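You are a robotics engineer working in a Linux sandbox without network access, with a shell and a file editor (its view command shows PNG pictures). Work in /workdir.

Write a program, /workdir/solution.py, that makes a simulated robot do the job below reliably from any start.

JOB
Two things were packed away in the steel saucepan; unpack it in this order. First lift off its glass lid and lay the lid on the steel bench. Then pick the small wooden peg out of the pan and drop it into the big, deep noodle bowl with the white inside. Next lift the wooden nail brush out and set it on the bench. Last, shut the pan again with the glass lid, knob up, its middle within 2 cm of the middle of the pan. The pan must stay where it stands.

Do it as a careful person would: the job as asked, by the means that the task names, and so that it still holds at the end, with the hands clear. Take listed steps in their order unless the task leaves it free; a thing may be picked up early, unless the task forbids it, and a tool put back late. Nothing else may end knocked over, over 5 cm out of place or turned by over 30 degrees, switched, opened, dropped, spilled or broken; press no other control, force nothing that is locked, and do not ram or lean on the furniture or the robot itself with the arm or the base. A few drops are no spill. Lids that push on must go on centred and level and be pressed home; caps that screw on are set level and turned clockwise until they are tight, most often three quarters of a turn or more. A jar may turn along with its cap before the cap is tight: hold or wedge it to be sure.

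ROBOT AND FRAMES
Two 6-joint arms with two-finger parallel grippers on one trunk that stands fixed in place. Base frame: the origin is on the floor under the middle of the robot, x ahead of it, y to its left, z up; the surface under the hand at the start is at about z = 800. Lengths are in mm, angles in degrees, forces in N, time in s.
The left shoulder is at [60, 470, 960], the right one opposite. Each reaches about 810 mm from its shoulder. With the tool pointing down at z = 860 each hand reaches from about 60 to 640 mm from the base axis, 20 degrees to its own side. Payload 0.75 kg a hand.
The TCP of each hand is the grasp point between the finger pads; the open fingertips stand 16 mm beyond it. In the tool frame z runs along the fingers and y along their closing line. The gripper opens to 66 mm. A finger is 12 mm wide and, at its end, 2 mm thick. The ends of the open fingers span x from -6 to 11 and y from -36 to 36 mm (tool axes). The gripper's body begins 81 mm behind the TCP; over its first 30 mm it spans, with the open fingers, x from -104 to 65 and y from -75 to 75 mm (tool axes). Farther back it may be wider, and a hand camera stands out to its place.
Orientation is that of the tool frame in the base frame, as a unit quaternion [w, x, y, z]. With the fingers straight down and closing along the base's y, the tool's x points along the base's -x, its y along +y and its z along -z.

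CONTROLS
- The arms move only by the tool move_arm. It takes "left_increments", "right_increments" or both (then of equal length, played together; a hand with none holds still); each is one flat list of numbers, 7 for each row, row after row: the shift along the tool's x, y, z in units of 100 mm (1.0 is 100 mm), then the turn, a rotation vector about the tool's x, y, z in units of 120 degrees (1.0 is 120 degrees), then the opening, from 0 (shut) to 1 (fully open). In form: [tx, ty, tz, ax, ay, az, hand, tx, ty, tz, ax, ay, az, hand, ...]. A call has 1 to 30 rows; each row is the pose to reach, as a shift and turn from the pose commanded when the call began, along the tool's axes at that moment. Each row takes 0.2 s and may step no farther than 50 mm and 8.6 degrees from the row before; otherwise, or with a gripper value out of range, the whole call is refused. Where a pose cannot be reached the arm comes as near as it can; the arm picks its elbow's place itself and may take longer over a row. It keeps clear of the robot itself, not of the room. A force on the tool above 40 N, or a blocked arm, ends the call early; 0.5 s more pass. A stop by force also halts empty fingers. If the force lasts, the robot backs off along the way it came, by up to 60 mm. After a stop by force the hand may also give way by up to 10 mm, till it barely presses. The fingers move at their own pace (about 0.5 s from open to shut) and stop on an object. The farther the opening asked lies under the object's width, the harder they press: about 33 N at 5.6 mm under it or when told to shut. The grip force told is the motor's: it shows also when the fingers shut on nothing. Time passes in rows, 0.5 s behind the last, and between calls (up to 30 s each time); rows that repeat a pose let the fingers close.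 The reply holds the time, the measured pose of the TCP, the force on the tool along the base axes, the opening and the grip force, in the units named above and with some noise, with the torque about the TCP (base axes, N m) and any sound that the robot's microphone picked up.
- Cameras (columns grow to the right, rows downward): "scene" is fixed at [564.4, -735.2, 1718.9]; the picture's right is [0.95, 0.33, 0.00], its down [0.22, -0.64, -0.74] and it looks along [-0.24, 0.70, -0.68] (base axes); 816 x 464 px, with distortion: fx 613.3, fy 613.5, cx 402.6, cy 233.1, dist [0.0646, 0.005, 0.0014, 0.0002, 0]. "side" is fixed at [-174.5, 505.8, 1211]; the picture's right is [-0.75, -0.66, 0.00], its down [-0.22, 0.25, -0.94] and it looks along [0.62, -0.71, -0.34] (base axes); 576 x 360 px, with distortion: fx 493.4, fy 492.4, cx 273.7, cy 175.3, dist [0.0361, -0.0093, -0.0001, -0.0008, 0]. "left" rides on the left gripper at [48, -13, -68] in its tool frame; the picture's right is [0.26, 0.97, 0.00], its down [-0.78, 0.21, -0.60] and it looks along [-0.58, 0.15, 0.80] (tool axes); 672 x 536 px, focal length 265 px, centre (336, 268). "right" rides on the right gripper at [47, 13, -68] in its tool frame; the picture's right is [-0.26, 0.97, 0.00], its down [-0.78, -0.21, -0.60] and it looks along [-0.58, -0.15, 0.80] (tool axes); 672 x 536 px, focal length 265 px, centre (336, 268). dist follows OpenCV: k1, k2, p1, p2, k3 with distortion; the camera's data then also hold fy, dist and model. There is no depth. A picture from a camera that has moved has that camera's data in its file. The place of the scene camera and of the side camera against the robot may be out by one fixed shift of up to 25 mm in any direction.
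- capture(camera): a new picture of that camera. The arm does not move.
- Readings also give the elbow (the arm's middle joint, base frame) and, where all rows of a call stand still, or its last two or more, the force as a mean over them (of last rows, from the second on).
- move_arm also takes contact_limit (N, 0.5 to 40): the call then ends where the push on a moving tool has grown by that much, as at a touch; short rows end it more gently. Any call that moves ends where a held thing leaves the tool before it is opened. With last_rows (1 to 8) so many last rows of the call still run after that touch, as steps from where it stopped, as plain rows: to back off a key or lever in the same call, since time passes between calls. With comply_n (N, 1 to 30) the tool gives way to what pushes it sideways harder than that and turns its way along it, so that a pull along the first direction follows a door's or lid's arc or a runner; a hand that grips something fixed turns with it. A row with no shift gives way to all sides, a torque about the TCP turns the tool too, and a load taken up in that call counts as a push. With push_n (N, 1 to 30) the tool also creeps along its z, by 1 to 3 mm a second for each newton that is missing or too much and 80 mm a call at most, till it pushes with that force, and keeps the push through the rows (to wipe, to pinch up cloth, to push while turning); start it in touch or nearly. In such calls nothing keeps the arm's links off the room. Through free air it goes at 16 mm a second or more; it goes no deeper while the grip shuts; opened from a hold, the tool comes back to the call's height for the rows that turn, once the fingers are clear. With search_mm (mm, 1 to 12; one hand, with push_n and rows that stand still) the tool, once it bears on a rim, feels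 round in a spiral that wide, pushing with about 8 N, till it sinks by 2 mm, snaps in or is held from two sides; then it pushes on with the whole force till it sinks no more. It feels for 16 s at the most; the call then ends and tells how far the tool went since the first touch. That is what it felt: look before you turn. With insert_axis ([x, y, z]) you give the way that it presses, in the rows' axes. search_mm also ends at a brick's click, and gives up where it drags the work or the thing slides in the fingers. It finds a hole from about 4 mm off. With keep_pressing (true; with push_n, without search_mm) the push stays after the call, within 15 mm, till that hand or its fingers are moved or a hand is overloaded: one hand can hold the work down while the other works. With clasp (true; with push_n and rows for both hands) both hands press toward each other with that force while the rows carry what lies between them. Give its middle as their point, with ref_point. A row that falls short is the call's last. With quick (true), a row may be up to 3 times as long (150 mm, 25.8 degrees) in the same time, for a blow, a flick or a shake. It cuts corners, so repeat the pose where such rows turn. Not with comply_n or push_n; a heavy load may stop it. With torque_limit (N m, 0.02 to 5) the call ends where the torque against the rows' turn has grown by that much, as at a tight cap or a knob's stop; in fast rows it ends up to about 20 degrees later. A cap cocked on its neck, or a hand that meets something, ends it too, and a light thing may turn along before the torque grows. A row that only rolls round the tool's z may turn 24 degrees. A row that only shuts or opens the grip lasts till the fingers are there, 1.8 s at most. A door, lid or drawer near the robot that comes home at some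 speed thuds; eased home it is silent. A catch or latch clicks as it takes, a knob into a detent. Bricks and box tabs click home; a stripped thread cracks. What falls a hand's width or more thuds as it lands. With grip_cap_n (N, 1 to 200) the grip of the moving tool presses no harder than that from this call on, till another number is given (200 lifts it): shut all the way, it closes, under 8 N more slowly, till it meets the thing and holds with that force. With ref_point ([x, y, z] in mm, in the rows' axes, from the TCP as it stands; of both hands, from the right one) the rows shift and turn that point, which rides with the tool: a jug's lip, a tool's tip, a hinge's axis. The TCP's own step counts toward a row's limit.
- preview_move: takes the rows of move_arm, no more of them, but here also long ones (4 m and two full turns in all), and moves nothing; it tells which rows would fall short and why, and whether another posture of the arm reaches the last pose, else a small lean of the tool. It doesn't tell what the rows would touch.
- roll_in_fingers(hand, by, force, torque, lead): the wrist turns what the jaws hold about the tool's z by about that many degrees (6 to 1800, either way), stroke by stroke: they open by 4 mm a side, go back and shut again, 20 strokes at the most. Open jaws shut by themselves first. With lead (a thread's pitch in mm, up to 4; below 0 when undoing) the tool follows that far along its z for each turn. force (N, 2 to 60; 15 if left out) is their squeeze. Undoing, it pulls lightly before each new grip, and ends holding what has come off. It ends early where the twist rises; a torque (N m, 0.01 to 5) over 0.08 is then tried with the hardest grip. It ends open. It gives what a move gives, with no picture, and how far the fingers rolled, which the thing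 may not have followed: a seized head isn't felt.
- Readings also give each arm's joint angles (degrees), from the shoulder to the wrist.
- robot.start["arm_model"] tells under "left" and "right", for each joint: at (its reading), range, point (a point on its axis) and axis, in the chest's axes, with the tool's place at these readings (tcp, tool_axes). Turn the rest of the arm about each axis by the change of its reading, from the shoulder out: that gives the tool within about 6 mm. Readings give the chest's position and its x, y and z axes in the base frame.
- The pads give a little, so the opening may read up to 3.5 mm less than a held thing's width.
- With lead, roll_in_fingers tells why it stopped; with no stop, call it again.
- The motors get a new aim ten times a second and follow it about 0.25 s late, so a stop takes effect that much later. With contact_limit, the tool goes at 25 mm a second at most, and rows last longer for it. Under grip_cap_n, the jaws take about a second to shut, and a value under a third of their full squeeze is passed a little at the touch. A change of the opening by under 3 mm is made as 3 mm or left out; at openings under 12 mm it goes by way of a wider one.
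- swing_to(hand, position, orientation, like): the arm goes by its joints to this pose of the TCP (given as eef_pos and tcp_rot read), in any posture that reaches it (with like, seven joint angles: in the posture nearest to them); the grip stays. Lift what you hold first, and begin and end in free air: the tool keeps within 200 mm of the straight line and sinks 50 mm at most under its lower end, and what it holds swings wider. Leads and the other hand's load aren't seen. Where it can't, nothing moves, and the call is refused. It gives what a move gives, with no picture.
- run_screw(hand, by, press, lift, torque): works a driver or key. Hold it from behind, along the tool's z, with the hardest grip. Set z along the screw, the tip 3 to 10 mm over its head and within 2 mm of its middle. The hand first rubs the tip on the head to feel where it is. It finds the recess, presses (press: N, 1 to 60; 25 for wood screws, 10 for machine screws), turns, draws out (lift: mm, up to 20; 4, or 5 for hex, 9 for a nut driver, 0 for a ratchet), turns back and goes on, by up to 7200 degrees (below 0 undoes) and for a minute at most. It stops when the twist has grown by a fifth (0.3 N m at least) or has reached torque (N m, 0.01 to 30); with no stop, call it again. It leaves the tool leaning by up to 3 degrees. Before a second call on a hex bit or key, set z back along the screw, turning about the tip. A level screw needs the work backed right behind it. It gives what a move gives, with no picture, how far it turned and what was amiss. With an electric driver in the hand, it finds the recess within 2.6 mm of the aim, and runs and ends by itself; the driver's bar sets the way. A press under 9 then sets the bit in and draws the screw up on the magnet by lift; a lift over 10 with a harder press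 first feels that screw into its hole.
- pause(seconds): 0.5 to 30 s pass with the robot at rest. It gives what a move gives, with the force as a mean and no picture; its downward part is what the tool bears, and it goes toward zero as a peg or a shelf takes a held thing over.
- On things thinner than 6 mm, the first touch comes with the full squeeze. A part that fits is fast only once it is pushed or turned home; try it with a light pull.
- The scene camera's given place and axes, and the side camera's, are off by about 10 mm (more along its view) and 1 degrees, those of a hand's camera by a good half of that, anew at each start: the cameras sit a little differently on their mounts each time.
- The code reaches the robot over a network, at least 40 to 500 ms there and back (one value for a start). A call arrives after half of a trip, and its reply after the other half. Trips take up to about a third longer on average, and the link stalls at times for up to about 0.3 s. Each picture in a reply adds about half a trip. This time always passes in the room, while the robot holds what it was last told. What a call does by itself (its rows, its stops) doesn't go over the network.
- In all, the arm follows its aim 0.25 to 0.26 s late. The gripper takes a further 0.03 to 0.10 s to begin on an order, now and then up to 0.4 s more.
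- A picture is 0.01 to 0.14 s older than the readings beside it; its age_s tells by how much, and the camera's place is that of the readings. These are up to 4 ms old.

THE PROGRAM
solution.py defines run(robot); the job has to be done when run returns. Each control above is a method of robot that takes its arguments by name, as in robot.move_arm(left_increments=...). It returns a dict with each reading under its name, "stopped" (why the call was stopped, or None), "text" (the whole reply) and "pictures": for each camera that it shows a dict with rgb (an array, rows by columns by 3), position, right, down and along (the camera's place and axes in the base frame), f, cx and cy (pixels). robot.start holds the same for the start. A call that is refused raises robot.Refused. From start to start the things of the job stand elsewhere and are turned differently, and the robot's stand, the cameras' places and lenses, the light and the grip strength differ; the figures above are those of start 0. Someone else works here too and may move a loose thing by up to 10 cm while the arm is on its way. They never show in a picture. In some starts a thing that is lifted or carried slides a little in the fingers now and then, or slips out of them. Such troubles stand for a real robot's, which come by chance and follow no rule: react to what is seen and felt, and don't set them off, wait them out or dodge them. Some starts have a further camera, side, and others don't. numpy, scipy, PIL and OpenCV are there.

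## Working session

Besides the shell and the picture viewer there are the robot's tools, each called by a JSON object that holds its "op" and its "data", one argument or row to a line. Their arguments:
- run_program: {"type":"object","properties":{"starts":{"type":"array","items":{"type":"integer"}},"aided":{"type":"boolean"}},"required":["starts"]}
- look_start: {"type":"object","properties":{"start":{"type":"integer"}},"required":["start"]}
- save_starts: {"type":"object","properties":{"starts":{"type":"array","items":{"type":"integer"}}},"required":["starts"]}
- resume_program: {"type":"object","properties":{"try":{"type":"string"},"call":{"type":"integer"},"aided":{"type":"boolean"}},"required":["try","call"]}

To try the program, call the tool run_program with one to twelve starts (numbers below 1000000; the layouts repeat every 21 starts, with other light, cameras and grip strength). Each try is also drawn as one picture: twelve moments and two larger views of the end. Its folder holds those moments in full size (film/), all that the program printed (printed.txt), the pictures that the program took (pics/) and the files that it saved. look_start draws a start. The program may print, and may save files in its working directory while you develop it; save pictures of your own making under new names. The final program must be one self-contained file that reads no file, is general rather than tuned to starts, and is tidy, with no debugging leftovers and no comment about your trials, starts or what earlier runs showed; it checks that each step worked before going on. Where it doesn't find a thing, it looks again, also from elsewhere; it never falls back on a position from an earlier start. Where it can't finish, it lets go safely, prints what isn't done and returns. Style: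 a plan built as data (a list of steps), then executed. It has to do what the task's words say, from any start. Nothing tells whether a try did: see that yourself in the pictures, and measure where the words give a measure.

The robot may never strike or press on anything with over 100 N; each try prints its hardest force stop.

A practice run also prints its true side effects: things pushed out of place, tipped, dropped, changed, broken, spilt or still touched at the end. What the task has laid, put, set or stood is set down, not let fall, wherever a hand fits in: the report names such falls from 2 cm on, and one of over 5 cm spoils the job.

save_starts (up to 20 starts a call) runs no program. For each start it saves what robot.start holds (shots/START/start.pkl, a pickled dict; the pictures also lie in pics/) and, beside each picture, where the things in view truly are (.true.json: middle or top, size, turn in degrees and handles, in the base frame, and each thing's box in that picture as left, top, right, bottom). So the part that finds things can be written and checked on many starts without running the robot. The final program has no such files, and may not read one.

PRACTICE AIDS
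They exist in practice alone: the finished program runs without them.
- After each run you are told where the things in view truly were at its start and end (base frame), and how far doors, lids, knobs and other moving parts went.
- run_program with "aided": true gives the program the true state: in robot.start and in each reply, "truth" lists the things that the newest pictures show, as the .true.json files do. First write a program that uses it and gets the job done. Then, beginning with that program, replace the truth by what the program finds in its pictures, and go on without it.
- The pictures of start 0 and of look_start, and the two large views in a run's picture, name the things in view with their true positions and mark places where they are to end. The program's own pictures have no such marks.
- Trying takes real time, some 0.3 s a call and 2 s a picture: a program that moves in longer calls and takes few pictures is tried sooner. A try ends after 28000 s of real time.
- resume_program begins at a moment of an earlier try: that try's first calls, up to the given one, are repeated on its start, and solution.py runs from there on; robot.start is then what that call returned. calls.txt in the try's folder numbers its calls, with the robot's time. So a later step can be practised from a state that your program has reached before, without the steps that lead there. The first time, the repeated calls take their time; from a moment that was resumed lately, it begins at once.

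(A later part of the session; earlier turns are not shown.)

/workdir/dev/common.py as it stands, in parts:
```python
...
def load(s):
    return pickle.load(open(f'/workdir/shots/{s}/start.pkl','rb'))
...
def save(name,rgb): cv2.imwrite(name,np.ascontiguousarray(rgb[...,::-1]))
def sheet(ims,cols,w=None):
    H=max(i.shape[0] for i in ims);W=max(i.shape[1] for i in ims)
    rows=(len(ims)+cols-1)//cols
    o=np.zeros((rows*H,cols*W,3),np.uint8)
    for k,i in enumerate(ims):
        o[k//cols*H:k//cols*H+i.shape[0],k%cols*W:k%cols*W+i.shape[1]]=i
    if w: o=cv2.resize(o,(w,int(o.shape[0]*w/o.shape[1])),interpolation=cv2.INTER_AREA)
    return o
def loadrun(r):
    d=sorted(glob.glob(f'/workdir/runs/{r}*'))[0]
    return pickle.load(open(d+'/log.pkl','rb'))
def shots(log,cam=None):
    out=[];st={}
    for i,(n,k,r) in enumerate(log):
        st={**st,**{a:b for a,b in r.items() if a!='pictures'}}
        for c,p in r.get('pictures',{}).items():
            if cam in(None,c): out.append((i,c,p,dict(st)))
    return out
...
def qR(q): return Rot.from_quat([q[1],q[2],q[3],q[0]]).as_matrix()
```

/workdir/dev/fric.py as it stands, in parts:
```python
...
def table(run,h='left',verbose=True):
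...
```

{"op": "run_program", "data": {
  "starts": [3],
  "aided": true
}}

```text
start 3: the program ran to its end; ended at 248 s after 151 calls; force stops 1, the hardest at 40 N; side effects: none; picture: runs/005_start3/film.png
truly, at the start (base frame, mm): saucepan lid middle [323.0, 150.0, 920.0], turned 0.0 degrees; steel bench top [420.0, -50.0, 800.0], turned -90.0 degrees; bag peg middle [300.0, 154.0, 813.0], turned -90.0 degrees; noodle bowl middle [360.0, -121.0, 842.0], turned 77.0 degrees; nail brush middle [351.0, 150.0, 828.0], turned -90.0 degrees; saucepan middle [409.0, 150.0, 858.0], turned 0.0 degrees; bag peg's sprung half middle [305.0, 146.0, 813.0], turned to -0.0 degrees (shut 0.0, open 15.0); teapot lid middle [570.0, -58.0, 903.0], turned 80.0 degrees; teapot middle [570.0, -60.0, 847.0], turned 80.0 degrees; handleless tea cup middle [535.0, 65.0, 839.0], turned -90.0 degrees; mug middle [550.0, 275.0, 847.0], turned -70.0 degrees; tumbler middle [550.0, 150.0, 846.0], turned -90.0 degrees
truly, at the end (base frame, mm): saucepan lid middle [378.0, 360.0, 829.0], turned 0.0 degrees; steel bench top [420.0, -50.0, 800.0], turned -90.0 degrees; bag peg middle [365.0, -123.0, 818.0], turned 125.0 degrees; noodle bowl middle [360.0, -121.0, 842.0], turned 77.0 degrees; nail brush middle [350.0, 150.0, 828.0], turned -90.0 degrees; saucepan middle [408.0, 150.0, 858.0], turned 0.0 degrees; bag peg's sprung half middle [366.0, -127.0, 827.0], turned to -0.0 degrees (shut 0.0, open 15.0); teapot lid middle [570.0, -58.0, 903.0], turned 80.0 degrees; teapot middle [570.0, -60.0, 847.0], turned 80.0 degrees; handleless tea cup middle [535.0, 65.0, 839.0], turned -90.0 degrees; kitchen scale middle [575.0, -330.0, 809.0], turned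 0.0 degrees; rice cooker heat dial middle [683.0, -210.0, 852.0], turned to 210.0 degrees (shut 210.0, open 0.0); tumbler middle [550.0, 150.0, 846.0], turned -90.0 degrees; slice of bread middle [379.0, -580.0, 813.0]; bread plate middle [380.0, -580.0, 808.0], turned -90.0 degrees; microwave door middle [628.0, -654.0, 941.0], turned to 0.0 degrees (shut 0.0, open 100.0)
truly, parts that move: bag peg's sprung half turns from 0 (shut) to 15 (open) degrees: -0 at the start, -0 to -0 on the way, -0 at the end; microwave door turns from 0 (shut) to 100 (open) degrees: 0 at the start, 0 to 0 on the way, 0 at the end; rice cooker heat dial turns from 210 (shut) to 0 (open) degrees: 210 at the start, 210 to 210 on the way, 210 at the end; dial turns from 0 (shut) to 355 (open) degrees: 0 at the start, 0 to 0 on the way, 0 at the end; toaster browning dial turns from 0 (shut) to 250 (open) degrees: 100 at the start, 100 to 100 on the way, 100 at the end; toaster cancel button slides from 0 (shut) to 2 (open) mm: -0 at the start, -0 to -0 on the way, -0 at the end; kettle switch turns from 0 (shut) to 14 (open) degrees: 0 at the start, 0 to 0 on the way, 0 at the end; kettle lid turns from 0 (shut) to 82 (open) degrees: -0 at the start, -0 to -0 on the way, -0 at the end
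```

```bash
cd /workdir; f=runs/005_start3/printed.txt; grep -n -i 'stopped' $f | cut -c1-400; sed -n '/=====/,$p' $f | grep -v '^$' | sed -e 's/None \[\]//' -e 's/  */ /g' -e 's/^-> \[[^]]*\]//' | sed -n '9,27p;33,75p' | cut -c1-140; python3 - <<'E'
import sys; sys.path.insert(0,'dev')
from fric import *
for h in('right','left'):
    o=table('005',h,False)[1:41]
    print(h,len(o))
    for j in range(6):
        a=o[o[:,0,j]>2,1,j];b=o[o[:,0,j]<-2,1,j]
        print(j,'pos %.2f±%.2f neg %.2f±%.2f'%(a.mean(),a.std(),b.mean(),b.std()), a[:2],a[-2:])
E
```

```text
107:-> [376.5 361.8 852.5] t 206.7 p [375.5 362.1 848.8] rv [-1.4 -3.7  0. ] F [-2.7, -1.7, -1.6] gap 49.8 0.0 stopped in row 1 (left hand): the force on the tool passed its limit at 40 N (the readings are from after the stop); the commanded pose is now the measured one []
 TRUE saucepan lid [323.0, 149.0, 920.0] 0.0 3 [885.0, 955.0] [[321.0, 149.0, 943.0]]
 t 189.7 p [320.2 150. 990.3] rv [2.4 1.9 0. ] F [-0.7, 0.6, -12.1] gap 38.2 25.3 
 t 192.1 p [367.5 363.2 985.8] rv [-1.7 0.3 -0.2] F [14.2, -4.9, 0.3] gap 38.2 25.3 
 t 193.7 p [371.2 365.2 882.4] rv [-0.9 -1.6 0.5] F [2.8, 0.0, 4.3] gap 38.2 24.9 
 t 194.7 p [370.6 364. 879.2] rv [-0.8 -1.6 0.5] F [3.3, -0.7, 3.8] gap 38.2 25.6 
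 t 195.7 p [370.6 364. 876.1] rv [-0.9 -1.6 0.5] F [2.1, -0.5, 3.7] gap 38.2 24.8 
 t 196.7 p [369.4 364.3 872.4] rv [-0.9 -1.7 0.5] F [2.9, -0.4, 3.7] gap 38.2 24.5 
 t 197.7 p [370.2 364. 868.6] rv [-0.8 -1.6 0.5] F [2.7, -0.2, 4.9] gap 38.2 25.0 
 t 198.7 p [370.1 363.9 864.3] rv [-0.8 -1.6 0.5] F [2.5, 0.3, 4.6] gap 38.2 25.1 
 t 199.7 p [369.2 364.1 860.6] rv [-0.8 -1.6 0.5] F [2.7, 0.1, 4.1] gap 38.2 25.0 
 t 200.7 p [369.8 363.7 857.1] rv [-0.9 -1.8 0.5] F [1.8, 0.5, 5.4] gap 38.2 24.9 
 t 201.7 p [371. 363.7 854.3] rv [-0.8 -1.9 0.3] F [3.3, -0.6, 8.0] gap 38.2 25.2 
 t 202.7 p [371.7 363.4 853.8] rv [-0.9 -2.2 0.3] F [1.2, -0.2, 19.2] gap 38.2 24.9 
 t 203.7 p [373.6 362.7 853.7] rv [-1. -2.9 0.3] F [-0.3, 0.9, 25.3] gap 38.0 24.9 
 t 204.7 p [374.8 362.5 852.6] rv [-1.3 -3.4 0.3] F [-3.9, 2.2, 28.9] gap 37.6 23.6 
 t 205.7 p [376.5 361.8 852.5] rv [-1.5 -4. 0.3] F [-6.3, 1.5, 33.7] gap 37.6 23.2 
 TRUE saucepan lid [377.0, 361.0, 829.0] 0.0 0 [800.0, 858.0] [[377.0, 361.0, 852.0]]
 t 206.7 p [375.5 362.1 848.8] rv [-1.4 -3.7 0. ] F [-2.7, -1.7, -1.6] gap 49.8 0.0 stopped in row 1 (left hand): the force on the tool pass
 TRUE saucepan lid [378.0, 360.0, 829.0] 0.0 0 [800.0, 858.0] [[378.0, 360.0, 852.0]]
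 t 216.7 p [310.2 150.7 920.3] rv [0. 0.2 0.1] F [-0.7, -1.0, -0.3] gap 33.0 0.0 
 t 218.4 p [312. 150.4 867.2] rv [-0.1 -0.3 0.1] F [2.4, -1.4, 6.1] gap 33.0 0.1 
 t 219.6 p [311.6 150.6 863.5] rv [ 0. -0.3 0.1] F [1.6, -2.0, 5.3] gap 33.0 0.0 
 t 220.6 p [311.8 150.4 860. ] rv [ 0. -0.3 0.1] F [2.8, -1.9, 7.1] gap 33.0 0.1 
 t 221.6 p [311.7 150.7 855.3] rv [ 0. -0.3 0.1] F [2.5, -2.6, 6.5] gap 33.0 0.0 
 t 222.6 p [312. 150.2 851.1] rv [ 0. -0.3 0.1] F [2.0, -2.3, 5.3] gap 33.0 0.2 
 t 223.6 p [311.4 150.7 846.6] rv [ 0.1 -0.2 0.1] F [1.2, 0.1, 5.9] gap 33.0 0.1 
 t 224.6 p [311.8 150.5 843.8] rv [-0.1 -0.2 0.1] F [3.5, -2.5, 6.9] gap 33.0 0.1 
 t 225.6 p [311.9 150.3 839. ] rv [ 0. -0.2 0.1] F [1.2, -2.2, 6.4] gap 33.0 0.0 
 t 226.6 p [311.9 150.3 836.2] rv [-0.1 -0.2 0.1] F [2.7, -3.6, 5.7] gap 33.0 0.1 
 t 227.6 p [311.6 150.9 832.4] rv [ 0. -0.2 0.1] F [2.3, -2.6, 5.7] gap 33.0 0.1 
 t 228.6 p [311.9 150.7 827.3] rv [ 0. -0.2 0.1] F [1.9, -2.6, 7.1] gap 33.0 0.0 
 t 229.6 p [311.9 150.4 825. ] rv [-0.1 -0.2 0.1] F [2.3, -1.2, 10.6] gap 33.0 0.1 
 t 230.6 p [312.1 150.2 824.9] rv [-0.1 -0.5 0.1] F [1.4, -0.2, 17.5] gap 33.0 0.1 
 t 231.6 p [312.3 150. 824.8] rv [-0.5 -0.7 0. ] F [1.4, -0.7, 24.1] gap 33.0 0.0 
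 TRUE saucepan [409.0, 150.0, 858.0] 0.0 3 [799.0, 917.0] [[516.0, 150.0, 901.0]]
 TRUE bag peg [300.0, 154.0, 813.0] -90.0 3 [806.0, 820.0] None
 TRUE nail brush [351.0, 150.0, 828.0] -90.0 3 [810.0, 846.0] None
 t 233.0 p [309.8 153. 824.9] rv [ 0.6 0.2 -0.1] F [-9.0, 10.5, 3.0] gap 33.2 0.5 
 t 234.6 p [309.5 152.7 824.9] rv [ 0.6 0.5 -0.1] F [-7.2, 8.6, 3.1] gap 14.5 25.0 
 TRUE bag peg [299.0, 154.0, 813.0] -90.0 3 [806.0, 820.0] None
 t 238.4 p [299.6 152.1 942.5] rv [1.9 1.3 0.2] F [0.5, 0.5, -10.5] gap 14.3 25.1 
 TRUE saucepan [408.0, 150.0, 858.0] 0.0 3 [798.0, 918.0] [[515.0, 150.0, 901.0]]
 TRUE bag peg [290.0, 154.0, 931.0] -89.0 3 [924.0, 938.0] None
 TRUE nail brush [350.0, 150.0, 828.0] -90.0 3 [809.0, 846.0] None
 t 241.5 p [ 361.3 -122.3 971.5] rv [-19.8 -32.7 -60.7] F [-12.4, 24.0, -4.0] gap 14.5 25.1 
 t 242.5 p [ 360.9 -122.6 958.3] rv [-19.5 -32.1 -61.2] F [2.7, -5.6, 6.5] gap 14.3 24.6 
 TRUE bag peg [362.0, -122.0, 944.0] -153.0 39 [917.0, 970.0] None
 t 244.1 p [ 359.7 -121.1 887.9] rv [-19.3 -31.7 -61.2] F [2.6, -6.3, 6.0] gap 14.3 24.7 
 t 246.5 p [ 359.1 -120.7 887.2] rv [-19.3 -31.4 -61.2] F [2.0, -4.8, 0.8] gap 46.2 0.0 
]
left joints allow a turn about the tool's z of: [170.0, -170.0]
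chest position: [0.0, 0.0, 960.1]
chest axes: [[1.0, 0.0, 0.0], [0.0, 1.0, 0.0], [0.0, 0.0, 1.0]]
stops so far: 1, the hardest at 40 N
 t 247.9 p [ 358.3 -119.9 937.7] rv [-17.7 -28.6 -61.5] F [-1.7, 3.1, -9.3] gap 46.2 0.1 
 TRUE bag peg [365.0, -123.0, 818.0] 125.0 88 [808.0, 828.0] None
right 40
0 pos 1.65±0.95 neg 2.64±1.68 [0.5  0.48] [1.51 2.01]
1 pos 1.85±3.43 neg 0.30±0.85 [0.56 0.83] [3.5  1.96]
2 pos -1.26±1.24 neg -3.00±5.46 [-0.23  0.29] [-0.34 -1.67]
3 pos -1.08±0.46 neg -0.77±2.47 [-1.37 -0.06] [-1.59 -0.99]
4 pos 0.90±4.06 neg 0.37±0.61 [0.61 0.31] [1.03 2.01]
5 pos 2.84±3.58 neg 2.26±1.79 [0.51 0.25] [1.74 2.51]
left 40
0 pos 0.99±1.11 neg 2.09±2.14 [0.04 0.03] [ 3.69 -0.11]
1 pos 2.68±2.38 neg 2.06±3.15 [0.73 1.03] [3.78 8.28]
2 pos -3.87±4.93 neg -4.23±3.87 [0.83 0.16] [ -4.84 -13.7 ]
3 pos -0.84±2.17 neg -0.27±0.87 [ 0.05 -0.59] [-1.45 -2.17]
4 pos 2.79±2.80 neg 2.67±2.99 [0.31 0.47] [5.88 7.14]
5 pos 1.95±4.00 neg 2.26±2.70 [0.21 0.17] [6.91 2.34]
```

```bash
cd /workdir; cat > dev/fric2.py <<'E'
import sys; sys.path.insert(0,'/workdir/dev')
from common import *; from kin import *
from scipy.optimize import least_squares
np.set_printoptions(precision=2,suppress=True,linewidth=200)
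L=loadrun('005');st=L[0][2]
for h in('right','left'):
  K=Kin(st['arm_model'][h])
  M=[(k[h+'_increments'],r) for n,k,r in L[1:] if n=='move_arm' and h+'_increments' in k][:41]
  def chain(x,mode):
    p=np.array(st[h+'_eef_pos'])+x[:3];Rm=qR(st[h+'_tcp_rot']);R=Rot.from_rotvec(x[3:],degrees=True).as_matrix()@Rm;E=[];C=[]
    for inc,r in M:
        row=np.array(inc[-7:]);A=R if mode==0 else Rm
        p=p+A@row[:3]*100;R=Rot.from_rotvec(A@row[3:6]*120,degrees=True).as_matrix()@R
        Rm=qR(r[h+'_tcp_rot']);E.append(np.r_[p-r[h+'_eef_pos'],Rot.from_matrix(R@Rm.T).as_rotvec(degrees=True)*5]);C.append((p,R))
    return np.array(E),C
  for mode in(0,1):
    E,C=chain(np.zeros(6),mode);print(h,mode,np.round(np.linalg.norm(E[:,:3],axis=1)))
    f=least_squares(lambda x:chain(x,mode)[0].ravel(),np.zeros(6));E,C=chain(f.x,mode);print('  fit',f.x,E.std(0))
  print(set(k for _,r in M for k in r)-set(st))
E
python3 dev/fric2.py
```

```text
right 0 [ 3.  3.  3.  1.  5.  6.  6.  2.  5.  4.  6.  6.  1.  5.  3. 16. 15. 14. 14. 12. 17. 15. 22. 17. 14. 14. 18. 14. 15. 21. 18. 13. 16. 13. 20. 16. 17. 20. 11. 20. 15.]
  fit [ -2.05 -10.     2.46   0.89   0.39   0.25] [2.49 6.97 3.21 2.11 2.13 1.81]
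right 1 [ 3.  3.  4.  2.  6.  5.  5.  7.  8. 10. 10.  9. 11. 10. 10. 20. 28. 25. 25. 22. 28. 30. 35. 33. 33. 33. 34. 35. 33. 38. 35. 37. 32. 33. 36. 33. 35. 37. 34. 39. 39.]
  fit [  2.75 -11.61 -18.83  -0.28  -0.1    0.55] [ 3.52  7.89 11.22  2.99  2.51  2.81]
{"right joints allow a turn about the tool's z of", 'right hand out of reach, approached as far as the arm can', 'left_mean force', 'right_mean force'}
left 0 [ 2.  4.  5.  4.  4.  4.  2.  4.  3.  9.  4.  2.  6.  5. 10.  4.  2.  5.  2.  7. 26. 26. 31. 24. 28. 25. 23. 32. 30. 31. 24. 28. 28. 25. 25. 27. 24. 32. 28. 26. 31.]
  fit [-5.61 12.57 -7.85 -0.86 -0.89 -0.84] [ 4.41 10.03  8.12  3.89  5.64  4.97]
left 1 [ 2.  5.  4.  6.  6.  3.  3.  4.  2.  8.  4.  3.  3.  2. 14. 10.  7. 13. 12. 14. 31. 28. 34. 31. 31. 30. 31. 39. 37. 34. 31. 34. 34. 31. 34. 31. 31. 36. 34. 32. 35.]
  fit [ -6.73  10.14 -13.68  -3.85   0.86  -0.32] [ 6.74  8.86 10.95  9.88  6.66  5.3 ]
{'right_mean force', 'left hand out of reach, approached as far as the arm can', 'left_mean force', "left joints allow a turn about the tool's z of"}
```

```bash
cd /workdir; python3 - <<'E'
import sys; sys.path.insert(0,'dev')
from fric import *
L=loadrun('005')
for n,k,r in L:
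    for a in r:
        if 'out of reach' in a: print(a,'|',r[a],'|',r['stopped'])
print([ (r['left_mean force'],r['left_ft_force']) for n,k,r in L if 'left_mean force' in r][-2:])
print([l for n,k,r in L for l in r['text'].split('\n') if not any(l.startswith(x) for x in('left','right','time','chest','taken','stops so'))])
for h,n in(('right',15),('left',20)):
    o=table('005',h,False)[:n]
    for j in range(6):
        a=o[o[:,0,j]>2,1,j];b=o[o[:,0,j]<-2,1,j]
        print(h,j,'pos %.2f±%.2f neg %.2f±%.2f'%(a.mean(),a.std(),b.mean(),b.std()))
print(np.c_[o[:,0,[1,2,4]],o[:,1,[1,2,4]]])
E
```

```text
right hand out of reach, approached as far as the arm can | row 8 (row 8: joint 5 at its end (1 is at the shoulder); short by 13.0 mm and 1.0 degrees) | None
left hand out of reach, approached as far as the arm can | row 6 (row 6: joint 5 at its end (1 is at the shoulder); short by 25.0 mm and 3.0 degrees) | None
[([-8.2, 9.4, 2.56], [-7.2, 8.6, 3.1]), ([1.24, -3.47, 0.91], [2.0, -4.8, 0.8])]
['stopped in row 1 (left hand): the force on the tool passed its limit at 40 N (the readings are from after the stop); the commanded pose is now the measured one']
right 0 pos 0.57±0.15 neg 0.82±0.47
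right 1 pos 0.86±0.15 neg -0.27±0.17
right 2 pos 0.00±0.38 neg -0.73±0.22
right 3 pos -0.80±0.52 neg -0.74±0.44
right 4 pos 0.27±0.19 neg -0.15±0.27
right 5 pos 0.58±0.27 neg 0.48±0.56
left 0 pos 0.23±0.27 neg 0.27±0.33
left 1 pos 0.79±0.34 neg -0.83±0.32
left 2 pos 0.40±0.28 neg -0.78±0.45
left 3 pos -0.15±0.32 neg -0.18±0.19
left 4 pos 0.35±0.29 neg -0.23±0.25
left 5 pos 0.37±0.33 neg -0.13±0.26
[[-17.12  42.17 -35.95  -0.63   0.22  -0.19]
 [ 17.13 -38.62  20.03   0.73  -0.79   0.31]
 [-24.26  44.06 -25.98  -1.42   0.83  -0.19]
 [  3.18 -13.08  14.66   1.03  -1.05   0.47]
 [ 40.78 -37.55   6.17   1.05  -1.44   0.76]
 [-36.8   37.58  -6.96  -0.68   0.16   0.12]
 [ 19.48 -14.62   3.95   0.52  -0.74   0.37]
 [ -0.68   3.19   7.95   0.4    0.24   0.37]
 [-19.57  19.56 -28.7   -0.78   0.22  -0.16]
 [ -3.49  -2.92   6.67  -0.7   -0.86   0.29]
 [  3.05 -12.95  22.71   1.13  -0.87   0.4 ]
 [ 26.07 -35.53   7.72   0.67  -0.88   0.43]
 [  1.35  10.39  -2.16   0.45   0.44  -0.14]
 [ -0.4    8.71  -3.91   0.45   0.27   0.21]
 [ -7.74  -0.14 -13.29  -0.93  -0.51  -0.33]
 [-21.3   11.89  12.83  -0.53   0.14   0.55]
 [ 42.36 -50.59  20.42   0.07   0.36  -0.43]
 [-24.89  44.01 -21.29  -1.34   0.96  -0.43]
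 [-24.11  27.42  -7.96  -0.45   0.56  -0.57]
 [  3.38  -4.4   -4.02   1.08  -0.72  -0.57]]
```

```bash
cd /workdir; python3 - <<'E'
import sys; sys.path.insert(0,'dev')
from common import *
ims=[]
for s,c in[(1,'left'),(8,'left'),(16,'left'),(1,'right'),(8,'right'),(16,'right')]:
    im=load(s)['pictures'][c]['rgb'][150:330,170:500]
    im=(255*(im/255.)**.5).astype(np.uint8)
    ims.append(cv2.resize(im,None,fx=2,fy=2,interpolation=cv2.INTER_CUBIC))
save('v/a.png',sheet(ims,3))
E
```

```text
(no output)
```

View /workdir/v/a.png

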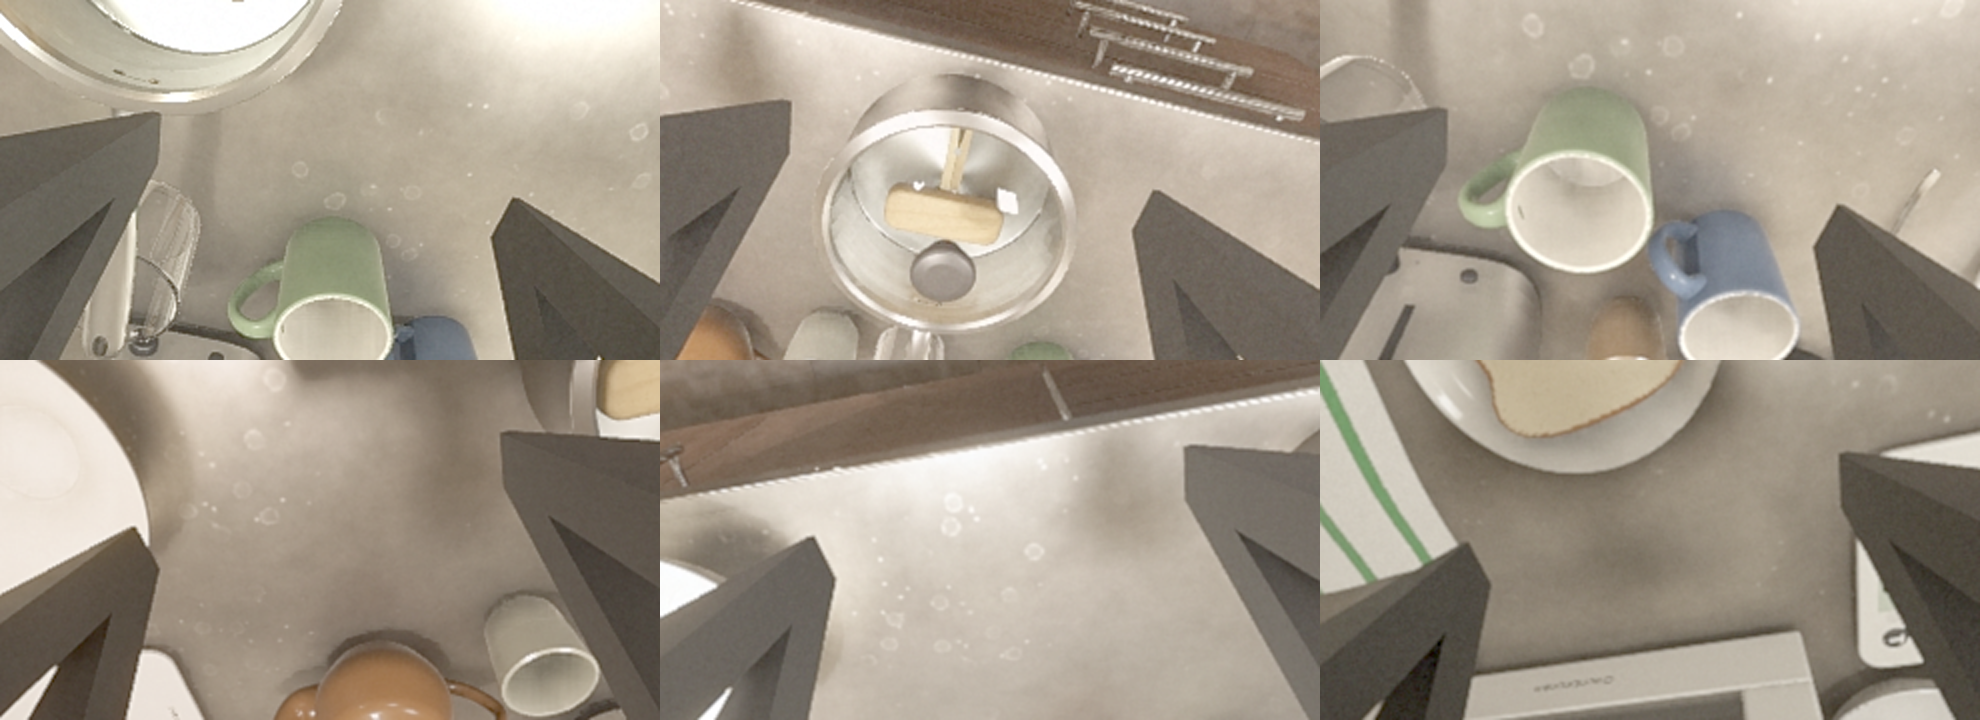

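```bash
cd /workdir; cat > dev/vis0.py <<'E'
import numpy as np, cv2
from scipy.ndimage import map_coordinates
from scipy.optimize import least_squares
from scipy.spatial.transform import Rotation as Rot
def turn(v): return Rot.from_rotvec(v,degrees=True).as_matrix()
def sample(im,uv,cval=0.0):
    return map_coordinates(im,[uv[...,1],uv[...,0]],order=1,mode='nearest')
def normals(c):
    t=np.gradient(c,axis=0);t/=np.linalg.norm(t,axis=1,keepdims=True)+1e-9
    return np.c_[t[:,1],-t[:,0]]
def lum(rgb): return cv2.GaussianBlur(np.log(rgb.mean(2).astype(np.float32)+20),(0,0),.8)
def edges(im,curves,pols,reach,mask=None,thr=.02):
    uv=np.vstack(curves);n=np.vstack([normals(c) for c in curves]);pol=np.concatenate([np.full(len(c),p) for c,p in zip(curves,pols)])
    t=np.arange(-reach-1,reach+1.01,.5)
    prof=sample(im,uv[:,None]+t[None,:,None]*n[:,None]);g=(prof[:,4:]-prof[:,:-4])/2;t=t[2:-2]
    g=np.where(pol[:,None]==0,abs(g),g*pol[:,None])
    pk=(g[:,1:-1]>=g[:,:-2])&(g[:,1:-1]>g[:,2:])
    sc=pk*np.minimum(g[:,1:-1],.1+.1*g[:,1:-1])*np.exp(-.5*(t[1:-1]/reach)**2);k=sc.argmax(1)+1;i=np.arange(len(uv))
    a,b,c=g[i,k-1],g[i,k],g[i,k+1];off=t[k]+.25*(a-c)/np.minimum(a-2*b+c,-1e-9)
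    H,W=im.shape;ok=(sc.max(1)>0)&(b>thr)&(uv[:,0]>2)&(uv[:,0]<W-3)&(uv[:,1]>2)&(uv[:,1]<H-3)
    if mask is not None: ok&=sample(mask,uv)>.5
    return uv+np.where(ok,off,0)[:,None]*n,n,ok
def fit(im,model,pols,x0,sig,reaches,mask=None,thr=.02):
    x=np.array(x0,float);x0=x.copy()
    for r in reaches:
        e,n,ok=edges(im,model(x),pols,r,mask,thr)
        f=lambda x:np.r_[((np.vstack(model(x))-e)*n).sum(1)[ok],(x-x0)/sig]
        x=least_squares(f,x,loss='cauchy',f_scale=max(.6,r/5),x_scale=sig,max_nfev=15).x
    d=((np.vstack(model(x))-e)*n).sum(1)
    return x,(e,n,ok&(abs(d)<1.2),d)
def pin(X,pos,R,f=264.9,c=(335.5,267.5)):
    q=(X-pos)@R.T;return q[...,:2]/q[...,2:]*f+c
def seg(a,b,n): return np.linspace(np.array(a,float),np.array(b,float),n+2)[1:-1]
E
cat > dev/fing.py <<'E'
import sys; sys.path.insert(0,'/workdir/dev')
from common import *; from vis0 import *
np.set_printoptions(precision=2,suppress=True,linewidth=200)
def mount(p,st,h):
    R=qR(st[h+'_tcp_rot']);return R.T@(p['position']-st[h+'_eef_pos']),Rot.from_matrix(np.array([p['right'],p['down'],p['along']])@R).as_matrix()
def shape(s,g=66):
    out=[]
    for sg in(-1,1):
        P=np.array([[s[0],g/2+s[1],-14],[6+s[5],g/2+s[2],16],[6+s[5],g/2+s[6],16],[-6-s[5],g/2+s[6],16],[s[3],g/2+s[4],-24]])*[1,sg,1]
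        out+=[seg(P[0],P[1],24),seg(P[2],P[3],9),seg(P[3],P[4],24)]
    return out
POL=[1,1,1,-1,-1,-1]
def calib(im,pos,R,s,g=66,rs=.6):
    S=shape(s,g);X=np.vstack(S);pol=np.concatenate([np.full(len(c),p) for c,p in zip(S,POL)])
    n=np.vstack([normals(pin(c,pos,R)) for c in S])*pol[:,None]
    a=np.arange(-9,9.1,1);G=np.stack(np.meshgrid(a,a,a),-1).reshape(-1,1,3)
    uv=pin(X[None]-G,pos,R);sc=np.clip(sample(im,uv+3*n)-sample(im,uv-3*n),-.4,.4).mean(1)
    x0=np.r_[G[sc.argmax(),0],0,0,0]
    return fit(im,lambda x:[pin(c,pos+x[:3],R@turn(x[3:])) for c in S],POL,x0,np.array([8,8,8,rs,rs,rs]),(8,4,2.5),thr=.04)
if __name__=='__main__':
    D=[]
    for k in range(40):
        d=load(k)
        for h in('left','right'): D.append((k,h,lum(d['pictures'][h]['rgb']),*mount(d['pictures'][h],d,h)))
    nom={h:(np.mean([d[3] for d in D if d[1]==h],0),Rot.from_matrix([d[4] for d in D if d[1]==h]).mean().as_matrix()) for h in('left','right')}
    print({h:(np.round(a,2).tolist(),np.round(b,4).tolist()) for h,(a,b) in nom.items()})
    s=np.array([15,12,1.5,-6,0,0,0.])
    for it in range(4):
        F=[calib(im,*nom[h],s) for k,h,im,_,_ in D]
        def res(z):
            X=np.vstack(shape(z[:7]));o=[]
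            for i,(d,(x,(e,n,ok,dd))) in enumerate(zip(D,F)):
                x=z[7+6*i:13+6*i];pos,R=nom[d[1]];use=abs(dd)<(3 if it<2 else 1.2);use&=dd!=0
                o+=[((pin(X,pos+x[:3],R@turn(x[3:]))-e)*n).sum(1)*(ok if it>1 else use),x/[4,4,4,.5,.5,.5]*.5]
            return np.concatenate(o)
        from scipy.sparse import lil_matrix
        m=114+6;Sp=lil_matrix((m*len(D),7+6*len(D)),dtype=int);Sp[:,:7]=1
        for i in range(len(D)):Sp[m*i:m*i+m,7+6*i:13+6*i]=1
        r=least_squares(res,np.r_[s,np.concatenate([f[0] for f in F])],jac_sparsity=Sp,loss='soft_l1',max_nfev=40,x_scale='jac');s=r.x[:7];Z=r.x[7:].reshape(-1,6)
        print(s,np.mean([f[1][2].mean() for f in F]),min(f[1][2].mean() for f in F),r.fun.std(),Z.mean(0),Z.std(0))
    print(np.linalg.norm(Z[:,:3],axis=1)[:30],np.linalg.norm(Z[:,3:],axis=1)[:30])
E
time python3 dev/fing.py
```

```text
{'left': ([47.63, -12.72, -67.82], [[0.2562, 0.9666, -0.0], [-0.7758, 0.2056, -0.5966], [-0.5767, 0.1529, 0.8026]]), 'right': ([47.57, 12.7, -68.31], [[-0.2561, 0.9667, 0.0003], [-0.7755, -0.2052, -0.5971], [-0.5771, -0.1532, 0.8022]])}
[13.02 10.14 -0.56 -9.6   0.66  0.13  0.82] 0.7790570175438596 0.6578947368421053 0.5044712582343611 [-1.65 -0.26 -1.3  -0.24 -0.   -0.02] [4.67 2.67 5.27 0.89 0.43 0.53]
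[ 12.45  11.81   0.68 -11.89   1.63  -0.39   0.87] 0.8251096491228072 0.5 0.467250546162174 [-1.59 -0.33 -1.11 -0.19  0.06 -0.01] [4.61 3.08 4.57 0.88 0.42 0.77]
[ 11.48  14.91   2.85 -17.24   3.85  -1.04   0.67] 0.8849780701754385 0.49122807017543857 0.2267671953175055 [-1.75 -0.52 -0.59 -0.05  0.05  0.03] [4.58 3.35 4.51 0.42 0.37 0.64]
[ 11.33  15.11   3.01 -18.5    4.12  -1.14   0.47] 0.9582236842105264 0.5526315789473685 0.21861743162265834 [-1.87 -0.63 -0.56 -0.02  0.05  0.07] [4.57 3.43 4.89 0.37 0.37 0.47]
[ 8.43  7.03  3.98  6.01  6.44  7.46 10.39  9.69  6.25  7.79  5.95  8.29  8.54  4.34  6.72 16.02  2.93  4.31  8.42 11.33  9.97  4.71 13.46  4.68  3.06 12.76 13.45  2.59  3.92 10.09] [0.73 0.98 0.24 0.5  0.87 0.52 0.98 0.33 0.92 0.52 0.59 0.8  0.27 0.88 0.92 1.94 0.63 0.69 0.83 1.14 0.33 0.91 1.18 0.56 0.45 0.49 0.26 0.31 0.34 0.55]
real	0m54.308s
user	0m50.210s
sys	0m4.157s
```

```bash
cd /workdir; sed -i 's/a=np.arange(-9,9.1,1);/a=np.arange(-16,16.1,1.33);/' dev/fing.py; cat > dev/fing2.py <<'E'
from fing import *
nom=(np.array([47.6,-12.7,-68.0]),Rot.from_matrix([[0.2562, 0.9666, -0.0], [-0.7757, 0.2054, -0.5968], [-0.5769, 0.153, 0.8024]]).as_matrix())
s=np.array([11.33,15.11,3.01,-18.5,4.12,-1.14,.47])
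for run in('003','004','005'):
    S=shots(loadrun(run),'left');seen={}
    for i,c,p,st in S:
        g=st['left_finger_gap']
        if seen.get(round(g/4),0)>=1 and g<66 or seen.get(round(g/4),0)>=3: continue
        seen[round(g/4)]=seen.get(round(g/4),0)+1
        x,(e,n,ok,d)=calib(lum(p['rgb']),*nom,s,g)
        R=nom[1]@turn(x[3:]);tip=R@(np.array([0,0,16])-nom[0]-x[:3])
        print(run,i,g,st['left_grip_force'],x,ok.mean().round(2),'tip in cam',tip)
E
cd dev; python3 fing2.py
```

```text
003 0 66.0 0.1 [-5.05 -4.48 -4.78 -0.68 -0.1  -0.38] 0.99 tip in cam [  6.98 -15.98  98.4 ]
003 4 66.0 0.0 [-5.1  -4.31 -4.87 -0.76 -0.16 -0.43] 0.99 tip in cam [  6.96 -15.98  98.44]
003 6 32.9 0.2 [-4.85 -4.34 -6.12 -0.85 -0.35 -0.46] 0.96 tip in cam [  7.03 -16.14  99.65]
003 8 0.0 26.0 [ -2.06  -6.67 -12.72  -0.94  -0.69   0.01] 0.43 tip in cam [  8.27 -16.66 107.04]
003 10 66.0 0.0 [-5.08 -4.25 -4.87 -0.78 -0.15 -0.45] 1.0 tip in cam [  6.96 -15.98  98.43]
004 0 66.0 0.1 [-3.02  3.28  4.76  0.24  0.53  0.7 ] 1.0 tip in cam [ -3.  -11.7  90.6]
004 3 66.0 0.1 [-3.05  3.3   4.64  0.25  0.46  0.68] 0.96 tip in cam [ -3.05 -11.7   90.7 ]
004 7 66.0 0.0 [-3.01  3.31  4.72  0.26  0.5   0.67] 1.0 tip in cam [ -3.05 -11.7   90.64]
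004 12 37.4 33.1 [-2.97  3.74  3.8   0.04  0.18  0.47] 0.8 tip in cam [ -3.14 -11.72  91.42]
004 47 0.0 25.5 [-4.84 12.92 10.99 -2.39  0.07 -7.39] 0.65 tip in cam [-2.77 -9.1  84.08]
004 59 45.9 0.1 [-3.15  3.22  4.25  0.23  0.26  0.75] 0.81 tip in cam [ -3.04 -11.68  90.99]
004 63 55.8 0.0 [-2.93  3.68  4.63  0.12  0.54  0.52] 0.97 tip in cam [ -3.11 -11.77  90.71]
005 0 65.9 0.0 [-7.75 -4.69  5.41 -0.94  0.17  0.24] 1.0 tip in cam [  7.72 -12.2   88.65]
005 91 38.2 24.9 [-8.36 -0.89  8.67 -1.81  0.07 -1.34] 0.72 tip in cam [  6.38 -11.14  85.05]
005 107 37.6 23.2 [-8.29 -1.09  8.33 -1.75  0.04 -1.28] 0.72 tip in cam [  6.42 -11.22  85.41]
005 109 49.8 0.0 [-7.27 -4.69  4.01 -1.1   0.08  0.15] 0.91 tip in cam [  7.86 -12.46  90.06]
005 119 33.0 0.0 [-7.25 -4.37  3.81 -1.23 -0.07 -0.04] 1.0 tip in cam [  7.82 -12.36  90.19]
005 140 14.5 25.0 [  2.48 -11.66 -17.62   0.38   0.2    0.02] 0.59 tip in cam [ 10.13 -17.4  114.12]
```

```bash
cd /workdir/dev; sed -i -e 's/\[6+s\[5\],g\/2+s\[2\],16\],\[6+s\[5\],g\/2+s\[6\],16\],\[-6-s\[5\],g\/2+s\[6\],16\]/[s[5],g\/2+s[2],16],[s[5],g\/2,16],[s[6],g\/2,16]/' -e 's/s=np.array(\[15,12,1.5,-6,0,0,0.\])/s=np.array([13,14.6,2.5,-16.7,3.6,6.6,-3.2])/' -e 's/for it in range(4)/for it in range(2,4)/' fing.py; python3 fing.py | tail -3 | cut -c1-250; cd ..; python3 - <<'E'
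import sys; sys.path.insert(0,'dev')
from common import *
S=shots(loadrun('004'),'left');T=shots(loadrun('005'),'left')
print([(j,s[3]['time']) for j,s in enumerate(T)])
def crop(p,x,y): return cv2.resize(p['rgb'][y:y+260,x:x+260],None,fx=2.5,fy=2.5,interpolation=cv2.INTER_CUBIC)
save('v/a.png',sheet([crop(S[1][2],210,10),crop(S[10][2],200,10),crop(S[11][2],210,10),crop(S[34][2],200,0),crop(S[28][2],200,0),crop(T[-1][2],200,60)],3))
E
```

```text
[ 13.81  14.46   2.48 -16.01   3.67   7.33  -2.26] 0.975219298245614 0.8421052631578947 0.21318614664492594 [-0.11 -0.59  0.73 -0.01  0.    0.06] [4.66 3.39 5.15 0.38 0.37 0.38]
[ 13.82  14.47   2.49 -15.98   3.66   7.34  -2.25] 0.9757675438596491 0.8508771929824561 0.21505978340838097 [-0.1  -0.59  0.72 -0.02 -0.    0.06] [4.66 3.38 5.15 0.37 0.38 0.38]
[ 6.53  7.73  4.46  3.92  6.72  5.45  9.63  8.59  4.82  7.05  7.63  8.81  6.48  3.86  8.35 14.76  3.77  2.97  7.46 10.79 10.82  6.56 12.59  4.87  2.21 14.33 13.23  0.53  3.07 10.48] [0.74 0.95 0.21 0.44 0.89 0.48 0.95 0.39 0.89 0.5  0.58 0.75 0.26 0.
[(0, 0.0), (1, 179.5), (2, 183.3), (3, 187.4), (4, 205.7), (5, 206.7), (6, 208.7), (7, 211.4), (8, 213.2), (9, 216.7), (10, 218.4), (11, 231.6), (12, 234.6), (13, 238.4), (14, 242.5), (15, 244.1), (16, 247.9)]
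```

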